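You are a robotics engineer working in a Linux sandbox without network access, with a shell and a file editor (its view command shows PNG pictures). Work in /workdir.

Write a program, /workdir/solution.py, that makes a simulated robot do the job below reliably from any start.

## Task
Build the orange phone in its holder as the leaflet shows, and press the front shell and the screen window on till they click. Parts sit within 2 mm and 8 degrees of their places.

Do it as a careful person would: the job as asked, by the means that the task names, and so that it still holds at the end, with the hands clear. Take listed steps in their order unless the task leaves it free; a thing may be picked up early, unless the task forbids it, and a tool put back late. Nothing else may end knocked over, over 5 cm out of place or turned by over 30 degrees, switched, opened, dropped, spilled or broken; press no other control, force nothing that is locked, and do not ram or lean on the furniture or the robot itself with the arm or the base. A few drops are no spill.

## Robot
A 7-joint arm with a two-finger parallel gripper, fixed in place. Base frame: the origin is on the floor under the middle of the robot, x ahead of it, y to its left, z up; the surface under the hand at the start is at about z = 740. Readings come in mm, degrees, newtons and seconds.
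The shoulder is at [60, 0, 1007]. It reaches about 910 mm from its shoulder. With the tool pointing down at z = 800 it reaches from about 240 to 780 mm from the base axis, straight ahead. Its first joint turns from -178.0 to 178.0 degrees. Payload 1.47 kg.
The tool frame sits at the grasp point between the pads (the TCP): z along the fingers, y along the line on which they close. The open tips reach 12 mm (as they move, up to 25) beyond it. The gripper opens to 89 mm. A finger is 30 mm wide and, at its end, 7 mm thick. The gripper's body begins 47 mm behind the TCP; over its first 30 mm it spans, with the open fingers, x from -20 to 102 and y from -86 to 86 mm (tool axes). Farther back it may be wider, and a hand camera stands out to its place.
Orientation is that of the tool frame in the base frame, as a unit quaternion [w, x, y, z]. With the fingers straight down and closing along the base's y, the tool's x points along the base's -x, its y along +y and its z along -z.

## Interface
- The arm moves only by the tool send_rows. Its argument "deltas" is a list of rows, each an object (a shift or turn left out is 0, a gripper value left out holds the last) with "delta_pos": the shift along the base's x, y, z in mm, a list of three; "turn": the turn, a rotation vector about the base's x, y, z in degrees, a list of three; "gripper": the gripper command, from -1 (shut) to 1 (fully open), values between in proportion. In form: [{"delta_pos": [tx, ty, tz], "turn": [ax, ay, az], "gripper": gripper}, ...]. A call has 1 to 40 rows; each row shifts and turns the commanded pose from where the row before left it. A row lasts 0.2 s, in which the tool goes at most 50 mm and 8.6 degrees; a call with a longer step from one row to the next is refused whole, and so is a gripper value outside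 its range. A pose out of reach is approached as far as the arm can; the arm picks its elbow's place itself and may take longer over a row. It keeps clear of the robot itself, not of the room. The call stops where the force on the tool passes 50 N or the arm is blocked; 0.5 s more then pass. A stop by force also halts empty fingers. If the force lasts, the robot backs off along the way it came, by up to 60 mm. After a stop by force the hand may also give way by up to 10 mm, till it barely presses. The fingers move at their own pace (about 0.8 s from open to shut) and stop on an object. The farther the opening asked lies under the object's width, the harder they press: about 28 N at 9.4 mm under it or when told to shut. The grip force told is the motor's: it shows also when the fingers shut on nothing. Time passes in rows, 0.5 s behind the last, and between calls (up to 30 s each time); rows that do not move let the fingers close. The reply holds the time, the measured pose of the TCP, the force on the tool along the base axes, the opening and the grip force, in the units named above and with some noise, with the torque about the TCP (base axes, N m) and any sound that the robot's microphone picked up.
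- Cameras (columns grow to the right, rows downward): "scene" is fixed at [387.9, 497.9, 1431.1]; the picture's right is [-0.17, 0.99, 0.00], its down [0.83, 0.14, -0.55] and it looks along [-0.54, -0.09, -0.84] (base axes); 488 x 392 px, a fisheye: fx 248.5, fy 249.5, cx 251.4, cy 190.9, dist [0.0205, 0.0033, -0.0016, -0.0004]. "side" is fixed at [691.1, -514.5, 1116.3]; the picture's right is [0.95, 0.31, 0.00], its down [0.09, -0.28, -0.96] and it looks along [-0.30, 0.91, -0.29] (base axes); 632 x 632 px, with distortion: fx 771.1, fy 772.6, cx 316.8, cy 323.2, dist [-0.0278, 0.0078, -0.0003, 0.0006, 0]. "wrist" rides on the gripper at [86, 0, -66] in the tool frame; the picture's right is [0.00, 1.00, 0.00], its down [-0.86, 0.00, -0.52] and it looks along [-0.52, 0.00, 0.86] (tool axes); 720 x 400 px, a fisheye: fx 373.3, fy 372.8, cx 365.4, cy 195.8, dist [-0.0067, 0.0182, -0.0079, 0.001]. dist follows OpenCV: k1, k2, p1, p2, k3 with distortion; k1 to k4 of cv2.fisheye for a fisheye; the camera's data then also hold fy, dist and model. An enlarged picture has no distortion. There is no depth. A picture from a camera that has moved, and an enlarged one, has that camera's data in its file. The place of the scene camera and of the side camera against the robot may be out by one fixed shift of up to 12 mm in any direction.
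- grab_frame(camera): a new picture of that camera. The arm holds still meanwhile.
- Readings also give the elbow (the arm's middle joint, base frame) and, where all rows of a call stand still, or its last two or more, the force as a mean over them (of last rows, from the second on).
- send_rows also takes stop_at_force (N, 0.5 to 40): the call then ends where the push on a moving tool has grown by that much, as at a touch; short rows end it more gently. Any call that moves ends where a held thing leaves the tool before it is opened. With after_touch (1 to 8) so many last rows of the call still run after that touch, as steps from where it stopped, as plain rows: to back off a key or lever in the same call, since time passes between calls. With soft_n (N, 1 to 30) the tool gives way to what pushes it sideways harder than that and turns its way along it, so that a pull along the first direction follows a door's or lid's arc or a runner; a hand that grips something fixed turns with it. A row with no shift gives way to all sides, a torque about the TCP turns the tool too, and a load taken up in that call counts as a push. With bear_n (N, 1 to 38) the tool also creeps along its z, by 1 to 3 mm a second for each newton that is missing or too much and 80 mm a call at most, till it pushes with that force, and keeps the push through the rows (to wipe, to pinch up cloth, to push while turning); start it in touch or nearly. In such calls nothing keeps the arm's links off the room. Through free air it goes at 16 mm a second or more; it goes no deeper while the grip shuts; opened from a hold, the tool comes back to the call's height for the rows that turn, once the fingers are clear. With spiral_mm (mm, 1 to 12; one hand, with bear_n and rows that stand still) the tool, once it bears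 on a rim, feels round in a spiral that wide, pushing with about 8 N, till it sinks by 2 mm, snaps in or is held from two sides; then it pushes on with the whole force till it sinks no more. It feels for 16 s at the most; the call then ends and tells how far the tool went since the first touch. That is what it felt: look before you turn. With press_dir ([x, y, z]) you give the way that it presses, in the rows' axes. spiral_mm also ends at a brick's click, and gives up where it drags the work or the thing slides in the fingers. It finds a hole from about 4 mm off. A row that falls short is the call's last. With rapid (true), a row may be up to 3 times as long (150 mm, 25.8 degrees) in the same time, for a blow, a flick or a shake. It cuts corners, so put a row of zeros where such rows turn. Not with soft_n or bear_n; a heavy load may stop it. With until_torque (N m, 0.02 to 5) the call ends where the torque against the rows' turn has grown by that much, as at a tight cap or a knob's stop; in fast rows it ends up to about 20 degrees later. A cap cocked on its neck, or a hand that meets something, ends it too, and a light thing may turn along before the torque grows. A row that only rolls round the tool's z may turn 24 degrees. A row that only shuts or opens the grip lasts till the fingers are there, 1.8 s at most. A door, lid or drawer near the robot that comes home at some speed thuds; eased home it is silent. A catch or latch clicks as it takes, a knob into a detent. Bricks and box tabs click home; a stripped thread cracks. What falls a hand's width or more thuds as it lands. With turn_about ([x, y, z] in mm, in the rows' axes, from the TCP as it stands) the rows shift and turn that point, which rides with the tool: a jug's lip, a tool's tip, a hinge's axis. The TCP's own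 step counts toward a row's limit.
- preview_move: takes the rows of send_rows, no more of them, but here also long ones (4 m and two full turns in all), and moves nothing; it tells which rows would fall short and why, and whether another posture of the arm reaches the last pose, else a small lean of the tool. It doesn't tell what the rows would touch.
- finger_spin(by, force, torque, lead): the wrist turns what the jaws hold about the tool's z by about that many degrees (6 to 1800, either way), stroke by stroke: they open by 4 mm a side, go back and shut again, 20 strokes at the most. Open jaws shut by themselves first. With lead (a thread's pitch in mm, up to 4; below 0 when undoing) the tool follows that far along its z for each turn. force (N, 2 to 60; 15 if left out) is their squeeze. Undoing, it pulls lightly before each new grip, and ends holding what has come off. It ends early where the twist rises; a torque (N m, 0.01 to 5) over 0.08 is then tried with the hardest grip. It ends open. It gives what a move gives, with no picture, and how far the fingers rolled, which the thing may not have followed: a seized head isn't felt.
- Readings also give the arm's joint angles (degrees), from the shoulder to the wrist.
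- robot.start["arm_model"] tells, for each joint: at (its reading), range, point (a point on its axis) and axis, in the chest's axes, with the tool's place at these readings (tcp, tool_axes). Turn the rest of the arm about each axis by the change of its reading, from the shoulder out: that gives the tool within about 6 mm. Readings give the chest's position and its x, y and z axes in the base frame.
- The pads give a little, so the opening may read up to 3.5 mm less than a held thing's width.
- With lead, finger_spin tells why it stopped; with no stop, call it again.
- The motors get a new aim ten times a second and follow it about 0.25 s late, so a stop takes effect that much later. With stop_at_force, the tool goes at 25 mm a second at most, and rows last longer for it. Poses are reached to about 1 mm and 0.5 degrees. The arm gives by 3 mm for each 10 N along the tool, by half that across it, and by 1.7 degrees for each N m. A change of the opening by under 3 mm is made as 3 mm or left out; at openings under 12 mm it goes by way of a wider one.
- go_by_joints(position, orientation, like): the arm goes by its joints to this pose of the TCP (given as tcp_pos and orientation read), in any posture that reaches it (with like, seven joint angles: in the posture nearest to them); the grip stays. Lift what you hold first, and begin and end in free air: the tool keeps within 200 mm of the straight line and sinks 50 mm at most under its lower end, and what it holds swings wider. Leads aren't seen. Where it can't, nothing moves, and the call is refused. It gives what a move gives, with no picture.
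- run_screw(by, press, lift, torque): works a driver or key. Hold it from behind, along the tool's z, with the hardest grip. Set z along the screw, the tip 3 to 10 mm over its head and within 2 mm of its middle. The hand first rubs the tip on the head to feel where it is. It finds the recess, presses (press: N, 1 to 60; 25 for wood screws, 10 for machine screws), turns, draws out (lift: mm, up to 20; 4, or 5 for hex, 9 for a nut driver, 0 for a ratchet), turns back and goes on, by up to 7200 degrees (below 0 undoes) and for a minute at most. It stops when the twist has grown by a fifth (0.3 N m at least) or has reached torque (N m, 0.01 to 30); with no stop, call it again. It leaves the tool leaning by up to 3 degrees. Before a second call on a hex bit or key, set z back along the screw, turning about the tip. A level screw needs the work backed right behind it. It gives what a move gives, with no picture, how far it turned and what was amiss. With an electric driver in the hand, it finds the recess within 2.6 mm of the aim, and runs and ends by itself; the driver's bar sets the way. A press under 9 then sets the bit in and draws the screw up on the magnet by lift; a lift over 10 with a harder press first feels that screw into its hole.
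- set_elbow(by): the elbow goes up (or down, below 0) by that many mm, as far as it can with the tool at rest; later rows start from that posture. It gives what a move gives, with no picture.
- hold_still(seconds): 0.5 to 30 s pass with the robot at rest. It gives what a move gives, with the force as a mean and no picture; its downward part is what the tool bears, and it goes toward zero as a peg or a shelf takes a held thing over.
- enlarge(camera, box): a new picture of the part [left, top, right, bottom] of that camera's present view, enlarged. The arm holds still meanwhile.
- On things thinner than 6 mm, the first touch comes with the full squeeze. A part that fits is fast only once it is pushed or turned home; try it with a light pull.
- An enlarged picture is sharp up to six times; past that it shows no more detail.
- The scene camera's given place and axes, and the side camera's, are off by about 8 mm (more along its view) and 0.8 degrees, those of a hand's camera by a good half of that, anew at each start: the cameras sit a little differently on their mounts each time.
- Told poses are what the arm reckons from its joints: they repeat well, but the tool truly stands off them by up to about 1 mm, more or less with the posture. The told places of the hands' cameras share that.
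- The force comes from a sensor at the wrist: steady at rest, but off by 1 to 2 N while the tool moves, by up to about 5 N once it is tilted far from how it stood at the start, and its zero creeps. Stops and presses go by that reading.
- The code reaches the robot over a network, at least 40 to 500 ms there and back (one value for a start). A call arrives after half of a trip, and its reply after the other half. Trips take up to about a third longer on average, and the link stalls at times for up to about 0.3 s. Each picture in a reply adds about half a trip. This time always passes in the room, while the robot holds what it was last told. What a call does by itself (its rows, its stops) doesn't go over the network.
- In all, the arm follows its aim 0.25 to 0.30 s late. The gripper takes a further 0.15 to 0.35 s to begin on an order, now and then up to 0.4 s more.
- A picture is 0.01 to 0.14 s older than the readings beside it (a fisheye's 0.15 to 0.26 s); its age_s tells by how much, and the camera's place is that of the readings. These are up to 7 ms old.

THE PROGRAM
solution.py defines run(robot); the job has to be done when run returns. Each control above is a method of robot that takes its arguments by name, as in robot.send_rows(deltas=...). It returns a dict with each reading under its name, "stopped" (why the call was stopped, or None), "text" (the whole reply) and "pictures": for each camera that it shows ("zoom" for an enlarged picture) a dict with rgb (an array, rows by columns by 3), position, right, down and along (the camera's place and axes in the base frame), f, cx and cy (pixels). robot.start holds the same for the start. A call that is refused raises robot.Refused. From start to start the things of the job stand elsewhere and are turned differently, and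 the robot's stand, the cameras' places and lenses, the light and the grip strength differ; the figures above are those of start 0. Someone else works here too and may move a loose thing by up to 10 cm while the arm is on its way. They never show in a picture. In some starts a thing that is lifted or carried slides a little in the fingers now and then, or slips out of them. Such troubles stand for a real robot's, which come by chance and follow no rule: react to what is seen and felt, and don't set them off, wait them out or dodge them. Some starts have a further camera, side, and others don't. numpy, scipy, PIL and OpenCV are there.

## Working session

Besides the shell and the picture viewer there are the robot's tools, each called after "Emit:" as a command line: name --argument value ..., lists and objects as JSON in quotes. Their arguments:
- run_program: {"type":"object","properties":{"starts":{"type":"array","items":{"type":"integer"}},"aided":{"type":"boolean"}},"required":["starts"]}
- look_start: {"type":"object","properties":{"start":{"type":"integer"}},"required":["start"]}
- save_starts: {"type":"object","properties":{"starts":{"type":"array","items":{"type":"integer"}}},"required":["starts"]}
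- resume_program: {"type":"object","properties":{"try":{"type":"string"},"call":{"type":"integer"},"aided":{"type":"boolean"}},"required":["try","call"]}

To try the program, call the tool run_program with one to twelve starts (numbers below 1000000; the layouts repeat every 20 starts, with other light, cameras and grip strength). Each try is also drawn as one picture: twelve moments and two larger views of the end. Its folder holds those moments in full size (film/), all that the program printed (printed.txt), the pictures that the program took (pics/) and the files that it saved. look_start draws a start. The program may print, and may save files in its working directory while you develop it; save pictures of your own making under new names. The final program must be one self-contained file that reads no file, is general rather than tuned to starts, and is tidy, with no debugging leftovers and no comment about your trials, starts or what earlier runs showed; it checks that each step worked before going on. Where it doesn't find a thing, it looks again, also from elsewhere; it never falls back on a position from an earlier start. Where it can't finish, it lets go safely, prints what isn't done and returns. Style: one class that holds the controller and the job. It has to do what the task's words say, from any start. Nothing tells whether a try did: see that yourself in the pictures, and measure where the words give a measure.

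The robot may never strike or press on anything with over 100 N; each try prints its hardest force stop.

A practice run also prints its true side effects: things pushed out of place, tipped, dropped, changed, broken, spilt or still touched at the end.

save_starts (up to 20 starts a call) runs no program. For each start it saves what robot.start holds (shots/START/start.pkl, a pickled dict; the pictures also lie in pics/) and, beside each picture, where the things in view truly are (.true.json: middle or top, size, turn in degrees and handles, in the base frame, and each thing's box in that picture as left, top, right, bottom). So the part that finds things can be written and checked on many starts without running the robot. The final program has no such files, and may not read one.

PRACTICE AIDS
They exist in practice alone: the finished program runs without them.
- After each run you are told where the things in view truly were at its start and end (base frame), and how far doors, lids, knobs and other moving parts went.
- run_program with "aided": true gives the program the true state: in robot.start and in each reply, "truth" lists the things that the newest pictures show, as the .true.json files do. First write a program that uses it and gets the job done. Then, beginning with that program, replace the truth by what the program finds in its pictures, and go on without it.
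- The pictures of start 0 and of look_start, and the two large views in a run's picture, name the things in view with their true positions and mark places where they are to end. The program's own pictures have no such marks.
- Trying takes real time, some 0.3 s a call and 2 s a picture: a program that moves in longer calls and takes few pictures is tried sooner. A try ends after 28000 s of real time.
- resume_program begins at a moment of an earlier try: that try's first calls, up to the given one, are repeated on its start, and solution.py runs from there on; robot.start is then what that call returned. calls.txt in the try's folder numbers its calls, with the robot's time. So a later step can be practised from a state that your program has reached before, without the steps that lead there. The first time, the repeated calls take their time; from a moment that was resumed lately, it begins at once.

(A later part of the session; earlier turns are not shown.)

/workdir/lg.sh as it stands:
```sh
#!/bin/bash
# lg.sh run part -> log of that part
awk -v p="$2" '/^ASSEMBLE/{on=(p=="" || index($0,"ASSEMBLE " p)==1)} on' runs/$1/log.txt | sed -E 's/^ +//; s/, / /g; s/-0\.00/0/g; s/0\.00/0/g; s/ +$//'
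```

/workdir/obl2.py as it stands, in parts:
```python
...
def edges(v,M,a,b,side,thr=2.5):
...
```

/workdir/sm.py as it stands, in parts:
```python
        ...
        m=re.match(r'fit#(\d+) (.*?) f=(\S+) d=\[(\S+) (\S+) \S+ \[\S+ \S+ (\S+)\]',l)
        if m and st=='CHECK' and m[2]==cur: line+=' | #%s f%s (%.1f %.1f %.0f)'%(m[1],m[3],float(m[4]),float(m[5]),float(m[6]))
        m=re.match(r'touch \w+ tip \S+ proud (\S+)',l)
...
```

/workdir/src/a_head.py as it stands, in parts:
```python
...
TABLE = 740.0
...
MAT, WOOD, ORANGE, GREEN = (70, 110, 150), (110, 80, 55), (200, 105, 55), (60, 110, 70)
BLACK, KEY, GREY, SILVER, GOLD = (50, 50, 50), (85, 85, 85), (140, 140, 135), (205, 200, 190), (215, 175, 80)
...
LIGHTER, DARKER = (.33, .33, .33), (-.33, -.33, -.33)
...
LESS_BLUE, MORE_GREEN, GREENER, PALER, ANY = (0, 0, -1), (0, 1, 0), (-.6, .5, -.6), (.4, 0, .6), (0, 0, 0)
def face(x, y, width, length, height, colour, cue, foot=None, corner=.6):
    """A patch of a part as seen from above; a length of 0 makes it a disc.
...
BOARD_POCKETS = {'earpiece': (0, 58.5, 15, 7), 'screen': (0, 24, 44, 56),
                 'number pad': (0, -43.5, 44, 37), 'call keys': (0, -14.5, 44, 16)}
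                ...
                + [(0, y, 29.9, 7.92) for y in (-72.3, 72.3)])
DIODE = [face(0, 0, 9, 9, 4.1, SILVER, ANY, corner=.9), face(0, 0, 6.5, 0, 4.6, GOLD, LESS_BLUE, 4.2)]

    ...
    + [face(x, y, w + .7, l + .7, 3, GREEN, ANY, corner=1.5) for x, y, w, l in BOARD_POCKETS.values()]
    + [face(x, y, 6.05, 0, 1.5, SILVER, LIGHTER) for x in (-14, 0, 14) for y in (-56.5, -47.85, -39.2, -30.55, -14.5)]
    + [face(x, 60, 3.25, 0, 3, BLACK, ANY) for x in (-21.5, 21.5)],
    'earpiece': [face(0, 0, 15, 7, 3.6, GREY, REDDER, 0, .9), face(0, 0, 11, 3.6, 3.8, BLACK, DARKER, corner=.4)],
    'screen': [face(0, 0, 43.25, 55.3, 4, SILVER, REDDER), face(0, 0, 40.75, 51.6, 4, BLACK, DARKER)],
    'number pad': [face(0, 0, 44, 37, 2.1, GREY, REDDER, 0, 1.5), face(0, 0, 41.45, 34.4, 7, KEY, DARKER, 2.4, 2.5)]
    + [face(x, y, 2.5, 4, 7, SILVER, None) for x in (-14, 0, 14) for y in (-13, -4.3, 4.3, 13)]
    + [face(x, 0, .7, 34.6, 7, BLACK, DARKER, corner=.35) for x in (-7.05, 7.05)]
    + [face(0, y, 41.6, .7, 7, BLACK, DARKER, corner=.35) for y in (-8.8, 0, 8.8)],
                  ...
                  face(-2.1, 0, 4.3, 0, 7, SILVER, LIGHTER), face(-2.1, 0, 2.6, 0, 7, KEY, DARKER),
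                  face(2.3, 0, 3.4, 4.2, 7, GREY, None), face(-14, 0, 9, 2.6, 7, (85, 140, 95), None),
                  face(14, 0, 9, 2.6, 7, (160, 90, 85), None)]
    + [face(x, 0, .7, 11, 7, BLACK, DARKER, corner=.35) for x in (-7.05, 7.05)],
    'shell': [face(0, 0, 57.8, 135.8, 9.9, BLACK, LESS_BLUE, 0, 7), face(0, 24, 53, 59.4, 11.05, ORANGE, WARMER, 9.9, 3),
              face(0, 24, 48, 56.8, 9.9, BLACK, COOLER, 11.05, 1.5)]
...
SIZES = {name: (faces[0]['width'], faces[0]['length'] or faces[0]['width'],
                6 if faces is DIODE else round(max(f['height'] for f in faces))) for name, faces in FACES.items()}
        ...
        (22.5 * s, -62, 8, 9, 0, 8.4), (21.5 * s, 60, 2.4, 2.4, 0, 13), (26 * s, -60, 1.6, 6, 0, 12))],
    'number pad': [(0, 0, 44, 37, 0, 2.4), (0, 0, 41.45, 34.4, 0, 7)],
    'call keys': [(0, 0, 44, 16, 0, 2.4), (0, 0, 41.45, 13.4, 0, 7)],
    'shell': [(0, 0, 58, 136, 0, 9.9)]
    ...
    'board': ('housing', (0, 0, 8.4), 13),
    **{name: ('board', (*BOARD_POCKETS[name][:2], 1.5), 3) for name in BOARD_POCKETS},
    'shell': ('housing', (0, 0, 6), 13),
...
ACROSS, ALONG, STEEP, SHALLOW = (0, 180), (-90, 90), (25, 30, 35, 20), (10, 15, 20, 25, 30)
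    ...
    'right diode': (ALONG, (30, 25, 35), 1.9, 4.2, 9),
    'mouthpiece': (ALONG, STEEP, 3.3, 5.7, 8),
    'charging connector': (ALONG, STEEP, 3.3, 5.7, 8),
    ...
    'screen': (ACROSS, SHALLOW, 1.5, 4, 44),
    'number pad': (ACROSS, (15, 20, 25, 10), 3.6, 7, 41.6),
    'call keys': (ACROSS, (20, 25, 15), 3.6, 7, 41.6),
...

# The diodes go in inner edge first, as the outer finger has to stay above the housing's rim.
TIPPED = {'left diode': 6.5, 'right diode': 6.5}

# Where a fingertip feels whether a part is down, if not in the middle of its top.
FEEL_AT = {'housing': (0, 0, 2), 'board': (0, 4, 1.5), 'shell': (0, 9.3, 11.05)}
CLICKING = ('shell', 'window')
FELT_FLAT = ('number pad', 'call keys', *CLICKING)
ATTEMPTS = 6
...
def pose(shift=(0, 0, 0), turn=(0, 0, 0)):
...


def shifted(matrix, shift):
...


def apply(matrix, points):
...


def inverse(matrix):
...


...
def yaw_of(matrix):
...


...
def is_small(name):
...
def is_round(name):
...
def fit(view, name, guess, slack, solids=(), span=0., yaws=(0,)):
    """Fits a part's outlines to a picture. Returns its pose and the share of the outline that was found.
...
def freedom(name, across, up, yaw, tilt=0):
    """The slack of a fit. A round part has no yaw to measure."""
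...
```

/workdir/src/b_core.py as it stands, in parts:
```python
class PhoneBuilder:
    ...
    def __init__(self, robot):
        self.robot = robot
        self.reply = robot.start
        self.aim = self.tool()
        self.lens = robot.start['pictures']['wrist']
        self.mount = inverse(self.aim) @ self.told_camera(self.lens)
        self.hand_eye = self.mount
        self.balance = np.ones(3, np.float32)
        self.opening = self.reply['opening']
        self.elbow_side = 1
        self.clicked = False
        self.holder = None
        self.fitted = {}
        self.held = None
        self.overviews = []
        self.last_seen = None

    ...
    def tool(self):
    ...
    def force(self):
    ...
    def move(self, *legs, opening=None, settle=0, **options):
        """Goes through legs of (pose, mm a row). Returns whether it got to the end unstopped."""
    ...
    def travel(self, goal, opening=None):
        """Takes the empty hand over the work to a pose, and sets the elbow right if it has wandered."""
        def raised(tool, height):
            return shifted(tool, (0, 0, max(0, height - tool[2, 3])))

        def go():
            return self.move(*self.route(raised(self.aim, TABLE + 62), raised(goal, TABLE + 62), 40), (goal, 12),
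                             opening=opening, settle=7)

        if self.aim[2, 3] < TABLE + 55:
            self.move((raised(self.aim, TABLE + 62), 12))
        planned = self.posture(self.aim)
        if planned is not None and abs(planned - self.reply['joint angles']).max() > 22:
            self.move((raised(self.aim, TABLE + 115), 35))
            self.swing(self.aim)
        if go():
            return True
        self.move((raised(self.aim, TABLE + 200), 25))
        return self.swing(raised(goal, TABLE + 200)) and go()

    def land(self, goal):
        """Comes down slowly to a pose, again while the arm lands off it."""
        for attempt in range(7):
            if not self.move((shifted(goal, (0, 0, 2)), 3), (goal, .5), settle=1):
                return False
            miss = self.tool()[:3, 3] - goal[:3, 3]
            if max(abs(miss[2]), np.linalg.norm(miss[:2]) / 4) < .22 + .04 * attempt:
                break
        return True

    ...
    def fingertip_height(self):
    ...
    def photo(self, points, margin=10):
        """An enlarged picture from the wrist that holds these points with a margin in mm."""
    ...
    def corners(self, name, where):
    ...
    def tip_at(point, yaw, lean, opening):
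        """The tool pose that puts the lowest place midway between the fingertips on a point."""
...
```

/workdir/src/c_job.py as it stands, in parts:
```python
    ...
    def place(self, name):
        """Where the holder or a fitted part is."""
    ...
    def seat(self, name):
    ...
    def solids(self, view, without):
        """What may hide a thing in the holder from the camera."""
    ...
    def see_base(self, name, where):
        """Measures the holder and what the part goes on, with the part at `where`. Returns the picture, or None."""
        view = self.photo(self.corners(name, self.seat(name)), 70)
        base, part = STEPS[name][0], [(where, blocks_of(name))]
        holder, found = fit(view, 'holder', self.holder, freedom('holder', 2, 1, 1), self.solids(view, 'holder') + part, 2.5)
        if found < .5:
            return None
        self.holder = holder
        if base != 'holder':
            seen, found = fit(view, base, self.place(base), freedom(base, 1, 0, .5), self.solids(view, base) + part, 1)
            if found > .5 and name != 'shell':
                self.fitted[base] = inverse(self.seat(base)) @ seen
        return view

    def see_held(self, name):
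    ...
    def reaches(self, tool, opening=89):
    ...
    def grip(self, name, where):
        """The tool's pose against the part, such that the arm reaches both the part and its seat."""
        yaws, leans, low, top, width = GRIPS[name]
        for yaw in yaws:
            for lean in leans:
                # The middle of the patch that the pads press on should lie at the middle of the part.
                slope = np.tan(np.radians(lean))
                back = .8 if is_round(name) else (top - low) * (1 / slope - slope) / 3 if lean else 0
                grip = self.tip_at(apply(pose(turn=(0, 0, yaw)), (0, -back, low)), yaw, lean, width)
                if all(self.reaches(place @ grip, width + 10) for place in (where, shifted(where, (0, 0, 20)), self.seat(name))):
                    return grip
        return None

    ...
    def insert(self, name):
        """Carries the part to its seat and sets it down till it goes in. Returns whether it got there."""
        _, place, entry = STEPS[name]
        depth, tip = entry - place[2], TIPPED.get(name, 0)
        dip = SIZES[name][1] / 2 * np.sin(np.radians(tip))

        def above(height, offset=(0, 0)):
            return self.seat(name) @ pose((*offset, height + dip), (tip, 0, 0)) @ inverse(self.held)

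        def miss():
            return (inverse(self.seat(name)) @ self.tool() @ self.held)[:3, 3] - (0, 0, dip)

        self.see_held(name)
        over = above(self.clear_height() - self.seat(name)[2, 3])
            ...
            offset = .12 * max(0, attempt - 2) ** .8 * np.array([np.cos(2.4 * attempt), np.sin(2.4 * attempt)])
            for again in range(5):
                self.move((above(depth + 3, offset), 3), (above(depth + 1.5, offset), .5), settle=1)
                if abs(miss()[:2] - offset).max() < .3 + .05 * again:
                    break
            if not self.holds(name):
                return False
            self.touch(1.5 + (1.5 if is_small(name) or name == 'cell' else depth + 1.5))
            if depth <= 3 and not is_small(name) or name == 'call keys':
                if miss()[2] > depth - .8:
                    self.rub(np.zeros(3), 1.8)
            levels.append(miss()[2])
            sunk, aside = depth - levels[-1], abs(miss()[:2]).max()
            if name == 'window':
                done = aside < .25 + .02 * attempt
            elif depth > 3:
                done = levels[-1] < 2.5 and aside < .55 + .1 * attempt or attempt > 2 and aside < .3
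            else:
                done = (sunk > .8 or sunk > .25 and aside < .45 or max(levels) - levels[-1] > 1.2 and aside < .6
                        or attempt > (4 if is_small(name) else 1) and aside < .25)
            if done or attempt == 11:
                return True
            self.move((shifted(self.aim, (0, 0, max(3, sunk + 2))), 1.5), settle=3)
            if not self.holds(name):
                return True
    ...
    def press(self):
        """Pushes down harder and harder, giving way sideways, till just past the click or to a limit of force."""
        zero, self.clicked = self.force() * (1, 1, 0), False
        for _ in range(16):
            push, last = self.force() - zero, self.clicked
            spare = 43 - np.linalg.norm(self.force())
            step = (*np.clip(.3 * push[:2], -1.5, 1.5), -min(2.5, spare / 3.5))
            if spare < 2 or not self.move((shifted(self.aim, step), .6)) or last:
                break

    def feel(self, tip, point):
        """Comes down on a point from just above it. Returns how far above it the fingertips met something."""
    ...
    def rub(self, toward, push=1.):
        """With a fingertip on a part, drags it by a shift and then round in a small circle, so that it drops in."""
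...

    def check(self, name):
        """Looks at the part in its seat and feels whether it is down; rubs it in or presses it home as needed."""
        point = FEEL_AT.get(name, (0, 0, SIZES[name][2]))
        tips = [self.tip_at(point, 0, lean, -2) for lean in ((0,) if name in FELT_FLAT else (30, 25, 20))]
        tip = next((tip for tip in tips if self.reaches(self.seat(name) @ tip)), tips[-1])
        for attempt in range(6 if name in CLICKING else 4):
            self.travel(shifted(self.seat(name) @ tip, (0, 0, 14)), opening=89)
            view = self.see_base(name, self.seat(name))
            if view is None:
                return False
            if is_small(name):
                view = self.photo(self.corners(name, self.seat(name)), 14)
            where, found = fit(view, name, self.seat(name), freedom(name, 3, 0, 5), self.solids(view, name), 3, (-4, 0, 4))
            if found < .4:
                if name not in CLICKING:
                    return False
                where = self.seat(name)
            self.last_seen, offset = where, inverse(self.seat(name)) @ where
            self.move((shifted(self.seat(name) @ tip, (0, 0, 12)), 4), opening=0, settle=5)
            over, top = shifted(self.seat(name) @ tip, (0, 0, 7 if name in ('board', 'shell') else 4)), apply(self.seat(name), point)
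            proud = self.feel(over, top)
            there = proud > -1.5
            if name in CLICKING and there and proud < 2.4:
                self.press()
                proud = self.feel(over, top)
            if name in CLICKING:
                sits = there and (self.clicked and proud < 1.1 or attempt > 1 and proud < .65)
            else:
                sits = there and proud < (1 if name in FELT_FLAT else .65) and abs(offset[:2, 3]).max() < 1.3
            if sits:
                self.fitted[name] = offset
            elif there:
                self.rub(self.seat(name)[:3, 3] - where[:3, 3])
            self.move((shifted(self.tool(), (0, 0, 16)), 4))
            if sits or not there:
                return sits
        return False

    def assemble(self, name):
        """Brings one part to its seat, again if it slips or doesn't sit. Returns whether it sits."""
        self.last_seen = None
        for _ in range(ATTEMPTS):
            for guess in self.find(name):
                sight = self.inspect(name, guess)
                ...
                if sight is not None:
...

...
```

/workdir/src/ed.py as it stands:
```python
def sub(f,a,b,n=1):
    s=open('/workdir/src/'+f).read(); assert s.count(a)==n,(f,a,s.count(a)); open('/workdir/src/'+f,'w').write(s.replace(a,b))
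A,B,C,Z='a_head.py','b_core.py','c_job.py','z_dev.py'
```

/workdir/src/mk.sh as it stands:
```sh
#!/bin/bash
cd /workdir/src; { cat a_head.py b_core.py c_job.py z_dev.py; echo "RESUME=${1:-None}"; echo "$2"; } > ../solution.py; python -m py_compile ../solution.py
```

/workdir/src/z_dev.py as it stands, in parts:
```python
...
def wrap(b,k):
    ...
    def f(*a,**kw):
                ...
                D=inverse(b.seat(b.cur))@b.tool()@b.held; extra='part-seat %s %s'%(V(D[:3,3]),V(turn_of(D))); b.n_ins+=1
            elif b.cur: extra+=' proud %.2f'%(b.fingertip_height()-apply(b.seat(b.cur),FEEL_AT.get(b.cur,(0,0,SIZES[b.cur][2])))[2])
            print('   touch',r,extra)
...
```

```bash
cd /workdir; ./lg.sh 024_start74 shell | grep -B9 -A4 "passed its" | cut -c1-200; ./lg.sh 024_start61 window | grep -B12 -A3 "passed its" | cut -c1-200; ./lg.sh 024_start77 shell | grep -B12 -A4 "snap" | cut -c1-200
```

```text
touch True tip 17.89 proud 0.88
652 send t=1487.5 p=[575.2 236.0 792.2] F=[-1.0 -1.0 5.5] o=0.0
653 send t=1489.5 p=[575.3 235.9 792.0] F=[-2.8 -1.6 10.5] o=0.0
654 send t=1491.3 p=[575.4 235.8 791.9] F=[-2.2 -2.0 13.7] o=0.0
655 send t=1493.1 p=[575.4 235.9 791.7] F=[-3.5 -3.0 17.3] o=0.0
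656 send t=1495.0 p=[575.3 235.9 791.6] F=[-3.1 -2.4 21.4] o=0.0
657 send t=1496.8 p=[575.2 235.9 791.5] F=[-2.7 -2.6 24.2] o=0.0
658 send t=1498.7 p=[575.2 235.8 791.4] F=[-2.0 -2.3 28.5] o=0.0
659 send t=1500.6 p=[575.1 235.7 790.5] F=[-3.7 -3.4 33.5] o=0.0   {'heard': 'snap'}
660 send t=1502.9 p=[575.3 235.6 791.4] F=[-2.4 -1.4 4.5] o=0.0  stopped in row 5: the force on the tool passed its limit at 50 N (the readings are from after the stop); the commanded pose is now the 
press None
661 send t=1504.5 p=[575.5 236.2 797.3] F=[-0.4 -0.6 0.9] o=0.0
662 send t=1509.1 p=[575.8 235.8 791.4] F=[0.2 -0.3 1.7] o=0.0  T18
touch True tip 16.89 proud -0.12
885 send t=1927.8 p=[480.0 281.9 791.3] F=[-0.8 -0.6 4.8] o=0.0
886 send t=1929.6 p=[480.0 281.9 791.1] F=[-2.3 -1.4 10.8] o=0.0
887 send t=1931.4 p=[479.8 282.2 790.9] F=[-2.6 -3.2 14.8] o=0.0
888 send t=1933.2 p=[479.7 282.1 790.9] F=[-1.7 -1.3 17.5] o=0.0
889 send t=1935.0 p=[479.7 282.2 790.7] F=[-3.8 -3.3 23.7] o=0.0
890 send t=1936.8 p=[479.6 282.1 790.7] F=[-1.7 -1.5 26.1] o=0.0
891 send t=1938.7 p=[479.6 282.2 790.6] F=[-3.7 -3.7 32.5] o=0.0
892 send t=1940.5 p=[479.6 282.2 790.6] F=[-4.3 -4.3 38.0] o=0.0
893 send t=1942.1 p=[479.5 282.1 790.9] F=[-2.0 -1.4 38.2] o=0.0
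894 send t=1943.5 p=[479.4 282.1 790.9] F=[-1.6 -0.3 39.2] o=0.0
895 send t=1944.7 p=[479.4 282.1 790.9] F=[-0.8 -1.1 41.0] o=0.0
press None
896 send t=1946.3 p=[479.4 281.7 791.6] F=[-1.2 -0.7 3.1] o=0.0 [-17 35 54 118 -40 46 16] stopped in row 4: the force on the tool passed its limit at 50 N (the readings are from after the stop); the c
897 send t=1948.3 p=[479.6 281.9 791.7] F=[-0.1 0.2 1.9] o=0.0  T6
touch True tip 17.83 proud 0.96
RUB [3.53 -0.96 0]
fit#354 shell f=0.46 d=[-0.18 -0.90 0] [0 0 -0.41] at [-0.37 -0.86 5.97] [0 0 -0.25]
758 send t=1550.7 p=[539.7 201.8 803.3] F=[1.1 0.6 -0.4] o=0.0
759 send t=1552.0 p=[539.6 201.6 797.3] F=[0.8 0.4 -0.2] o=0.0
760 send t=1556.0 p=[539.5 201.8 792.6] F=[0.8 0.3 0.5] o=0.0  T17
touch True tip 18.52 proud 1.51
761 send t=1557.6 p=[539.9 202.0 792.4] F=[0.2 -0.2 3.8] o=0.0
762 send t=1559.3 p=[541.0 202.4 791.1] F=[-0.5 -0.5 7.6] o=0.0
763 send t=1560.9 p=[541.1 202.5 791.0] F=[0.5 -0.1 10.6] o=0.0
764 send t=1562.5 p=[541.1 202.6 790.8] F=[-0.7 -0.9 14.5] o=0.0
765 send t=1564.2 p=[541.3 202.7 790.5] F=[-3.2 -2.3 20.8] o=0.0
766 send t=1565.8 p=[541.3 202.5 790.5] F=[-2.0 -0.7 23.4] o=0.0
767 send t=1567.5 p=[541.2 202.4 790.4] F=[-0.8 -1.2 26.7] o=0.0
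768 send t=1569.2 p=[540.8 202.5 789.5] F=[-4.2 -2.8 35.4] o=0.0   {'heard': 'snap'}
769 send t=1570.8 p=[540.8 202.4 789.4] F=[-0.6 0.0 33.1] o=0.0
press None
770 send t=1573.7 p=[539.4 201.2 798.0] F=[0.9 0.5 -0.2] o=0.0 [-26 37 54 114 -40 50 4]
771 send t=1578.4 p=[539.7 201.3 791.5] F=[0.9 0.6 0.4] o=0.0  T20
```

```bash
cd /workdir/src; cp a_head.py a_head.024; cp b_core.py b_core.024; cp c_job.py c_job.024; cat > /tmp/e.py <<'E'
from ed import *
sub(A,"""DIODE = [face""","""CONTACTS = [face(x, y, 6.05, 0, 1.1, SILVER, LIGHTER) for x in (-14, 0, 14) for y in (-56.5, -47.85, -39.2, -30.55, -14.5)]
DIODE = [face""")
sub(A,"""    + [face(x, y, 6.05, 0, 1.5, SILVER, LIGHTER) for x in (-14, 0, 14) for y in (-56.5, -47.85, -39.2, -30.55, -14.5)]
    + [face(x, 60, 3.25, 0, 3, BLACK, ANY) for x in (-21.5, 21.5)],
""","""    + CONTACTS + [face(x, 60, 3.25, 0, 3, BLACK, ANY) for x in (-21.5, 21.5)],
    'contacts': [face(0, 0, 50, 127, 3, GREEN, None)] + CONTACTS,
""")
s=open('a_head.py').read()
i=s.index("    'number pad': [face("); j=s.index("    'shell': [face(")
blk=s[i:j].replace(', 7, KEY',', 7.4, KEY').replace(', 7, SILVER',', 7.4, SILVER').replace(', 7, BLACK',', 7.4, BLACK').replace(', 7, GREY',', 7.4, GREY').replace(', 7, (',', 7.4, (')
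open('a_head.py','w').write(s[:i]+blk+s[j:])
sub(A,"(0, 0, 41.45, 34.4, 0, 7)]","(0, 0, 41.45, 34.4, 0, 7.4)]")
sub(A,"(0, 0, 41.45, 13.4, 0, 7)]","(0, 0, 41.45, 13.4, 0, 7.4)]")
sub(A,"(*BOARD_POCKETS[name][:2], 1.5), 3)","(*BOARD_POCKETS[name][:2], 1.1), 3)")
sub(A,"3.6, 7, 41.6)","3.6, 7.4, 41.6)",2)
sub(A,"'mouthpiece': (ALONG, STEEP, 3.3, 5.7, 8)","'mouthpiece': (ALONG, STEEP, 2.4, 5.7, 8)")
sub(A,"""# The diodes go in inner edge first, as the outer finger has to stay above the housing's rim.
TIPPED = {'left diode': 6.5, 'right diode': 6.5}""","""# These go in inner edge first, as the outer finger has to stay above the housing's rim.
TIPPED = {'left diode': 6.5, 'right diode': 6.5, 'mouthpiece': -6.5}

# How far the parts that carry others can shift and turn in their seats.
PLAY = {'housing': (.45, .4), 'board': (1.1, .8), 'shell': (.6, .4)}

# In the housing, the board's contacts are the only marks on it that can't be taken for other edges.
MARKS = {'board': 'contacts'}""")
sub(A,"""FEEL_AT = {'housing': (0, 0, 2), 'board': (0, 4, 1.5), 'shell': (0, 9.3, 11.05)}""",
"""FEEL_AT = {'housing': (0, 0, 2), 'board': (0, 4, 1.1), 'number pad': (0, 0, 7.4), 'call keys': (0, 0, 7.4),
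           'shell': (0, 9.3, 11.05)}""")
sub(A,"FELT_FLAT = ('number pad',","FELT_FLAT = ('screen', 'number pad',")
sub(B,"""        self.clicked = False
""","""        self.clicked = False
        self.felt_bias = 0
""")
sub(B,"""        if planned is not None and abs(planned - self.reply['joint angles']).max() > 22:
            self.move((raised(self.aim, TABLE + 115), 35))
""","""        wandered = 0 if planned is None else abs(planned - self.reply['joint angles']).max()
        if wandered > 22:
            self.move((raised(self.aim, TABLE + 90 + wandered), 35))
""")
sub(B,"if max(abs(miss[2]), np.linalg.norm(miss[:2]) / 4) < .22","if max(abs(miss[2]), np.linalg.norm(miss[:2]) / 3) < .22")
sub(C,"""        if base != 'holder':
            seen, found = fit(view, base, self.place(base), freedom(base, 1, 0, .5), self.solids(view, base) + part, 1)
            if found > .5 and name != 'shell':
                self.fitted[base] = inverse(self.seat(base)) @ seen
        return view
""","""        if name not in PLAY:
            seen, found = fit(view, MARKS.get(base, base), self.place(base), freedom(base, 1, 0, .5),
                              self.solids(view, base) + part, 1)
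            if found > (.7 if base in MARKS else .5):
                self.note(base, seen)
        return view

    def note(self, name, where):
        \"\"\"Records where a fitted part sits, within the play that it has.\"\"\"
        offset, (shift, turn) = inverse(self.seat(name)) @ where, PLAY.get(name, (2, 8))
        self.fitted[name] = pose((*offset[:2, 3].clip(-shift, shift), 0), (0, 0, yaw_of(offset).clip(-turn, turn)))
""")
sub(C,"back = .8 if is_round(name)","back = 1 if is_round(name)")
sub(C,"np.sin(np.radians(tip))\n","np.sin(np.radians(abs(tip)))\n        down = depth - .8 if depth < 3.2 else 2.5 if name in CLICKING else 1.2\n")
sub(C,"""            if depth <= 3 and not is_small(name) or name == 'call keys':
                if miss()[2] > depth - .8:
                    self.rub(np.zeros(3), 1.8)
""","""            if (not is_small(name) or name == 'call keys') and name != 'window' and miss()[2] > down - .5:
                self.rub(np.zeros(3), 1.8)
""")
sub(C,"""            elif depth > 3:
                done = levels[-1] < 2.5 and""","""            elif name in PLAY:
                done = levels[-1] < down and""")
sub(C,"""        zero, self.clicked = self.force() * (1, 1, 0), False
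        for _ in range(16):
            push, last = self.force() - zero, self.clicked
            spare = 43 - np.linalg.norm(self.force())
            step = (*np.clip(.3 * push[:2], -1.5, 1.5), -min(2.5, spare / 3.5))
""","""        zero = self.force() * (1, 1, 0)
        for _ in range(18):
            push, last = self.force() - zero, self.clicked
            spare = (30 if last else 42) - np.linalg.norm(self.force())
            step = (*np.clip(.3 * push[:2], -1.5, 1.5), -min(2.5, spare / 4))
""")
s=open('c_job.py').read()
i=s.index("    def check(self"); j=s.index("    def assemble(self")
new='''    def check(self, name):
        """Looks at the part in its seat and feels whether it is down; rubs it in or presses it home as needed."""
        point, flat = FEEL_AT.get(name, (0, 0, SIZES[name][2])), name in FELT_FLAT
        looks = [self.tip_at(point, 0, lean, -2) for lean in (30, 25, 20, 10, 0)]
        look = next((tip for tip in looks if self.reaches(self.seat(name) @ tip)), looks[-1])
        tip = looks[-1] if flat else look
        for attempt in range(6 if name in CLICKING else 4):
            self.travel(shifted(self.seat(name) @ look, (0, 0, 14)), opening=89)
            view = self.see_base(name, self.seat(name))
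            if view is None:
                return False
            if is_small(name):
                view = self.photo(self.corners(name, self.seat(name)), 14)
            where, found = fit(view, MARKS.get(name, name), self.seat(name), freedom(name, 3, 0, 5),
                               self.solids(view, name), 3, (-4, 0, 4))
            if found < .4:
                if name not in CLICKING:
                    return False
                where = self.seat(name)
            self.last_seen, aside = where, abs(inverse(self.seat(name)) @ where)[:2, 3].max()
            self.move((shifted(self.seat(name) @ tip, (0, 0, 12)), 4), opening=0, settle=5)
            over = shifted(self.seat(name) @ tip, (0, 0, 7 if name in ('board', 'shell') else 4))
            top = apply(self.seat(name), point) + (0, 0, self.felt_bias * flat)
            proud = self.feel(over, top)
            there = proud > -1.6
            if name in CLICKING and there and proud < 2.4 and not self.clicked:
                self.press()
                proud = self.feel(over, top)
            if name in CLICKING:
                sits = there and (self.clicked and proud < 1.8 or attempt > 2 and proud < .5)
            else:
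                sits = there and proud < (.85 if flat else .75) and aside < 1.3
            if sits:
                self.note(name, where)
                # The parts that are felt with the fingers upright serve as each other's gauge.
                self.felt_bias += proud * (flat and name not in CLICKING)
            elif there:
                self.rub(self.seat(name)[:3, 3] - where[:3, 3])
            self.move((shifted(self.tool(), (0, 0, 16)), 4))
            if sits or not there:
                return sits
        return False

'''
open('c_job.py','w').write(s[:i]+new+s[j:])
sub(C,"""        self.last_seen = None
        for _ in range(ATTEMPTS):""","""        self.last_seen, self.clicked = None, False
        for _ in range(ATTEMPTS):""")
sub(Z,"extra+=' proud %.2f'%(b.fingertip_height()-apply(b.seat(b.cur),FEEL_AT.get(b.cur,(0,0,SIZES[b.cur][2])))[2])","extra+=' proud %.2f'%(b.fingertip_height()-apply(b.seat(b.cur),FEEL_AT.get(b.cur,(0,0,SIZES[b.cur][2])))[2]-b.felt_bias*(b.cur in FELT_FLAT))")
E
python /tmp/e.py 2>&1 || cp /tmp/e.py . && python e.py; rm -f e.py; grep -n "7\.4" a_head.py | cut -c1-140; ./mk.sh None "ATTEMPTS=3"; sed -i "s/if m and st=='CHECK' and m\[2\]==cur:/if m and st=='CHECK' and m[2]==cur.replace('board','contacts'):/" ../sm.py
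```

```text
Traceback (most recent call last):
  File "/tmp/e.py", line 1, in <module>
    from ed import *
ModuleNotFoundError: No module named 'ed'
77:    'number pad': [face(0, 0, 44, 37, 2.1, GREY, REDDER, 0, 1.5), face(0, 0, 41.45, 34.4, 7.4, KEY, DARKER, 2.4, 2.5)]
78:    + [face(x, y, 2.5, 4, 7.4, SILVER, None) for x in (-14, 0, 14) for y in (-13, -4.3, 4.3, 13)]
79:    + [face(x, 0, .7, 34.6, 7.4, BLACK, DARKER, corner=.35) for x in (-7.05, 7.05)]
80:    + [face(0, y, 41.6, .7, 7.4, BLACK, DARKER, corner=.35) for y in (-8.8, 0, 8.8)],
81:    'call keys': [face(0, 0, 44, 16, 2.1, GREY, REDDER, 0, 1.5), face(0, 0, 41.45, 13.4, 7.4, KEY, DARKER, 2.4, 2.5),
82:                  face(-2.1, 0, 4.3, 0, 7.4, SILVER, LIGHTER), face(-2.1, 0, 2.6, 0, 7.4, KEY, DARKER),
83:                  face(2.3, 0, 3.4, 4.2, 7.4, GREY, None), face(-14, 0, 9, 2.6, 7.4, (85, 140, 95), None),
84:                  face(14, 0, 9, 2.6, 7.4, (160, 90, 85), None)]
85:    + [face(x, 0, .7, 11, 7.4, BLACK, DARKER, corner=.35) for x in (-7.05, 7.05)],
103:    'number pad': [(0, 0, 44, 37, 0, 2.4), (0, 0, 41.45, 34.4, 0, 7.4)],
104:    'call keys': [(0, 0, 44, 16, 0, 2.4), (0, 0, 41.45, 13.4, 0, 7.4)],
138:    'number pad': (ACROSS, (15, 20, 25, 10), 3.6, 7.4, 41.6),
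139:    'call keys': (ACROSS, (20, 25, 15), 3.6, 7.4, 41.6),
154:FEEL_AT = {'housing': (0, 0, 2), 'board': (0, 4, 1.1), 'number pad': (0, 0, 7.4), 'call keys': (0, 0, 7.4),
```

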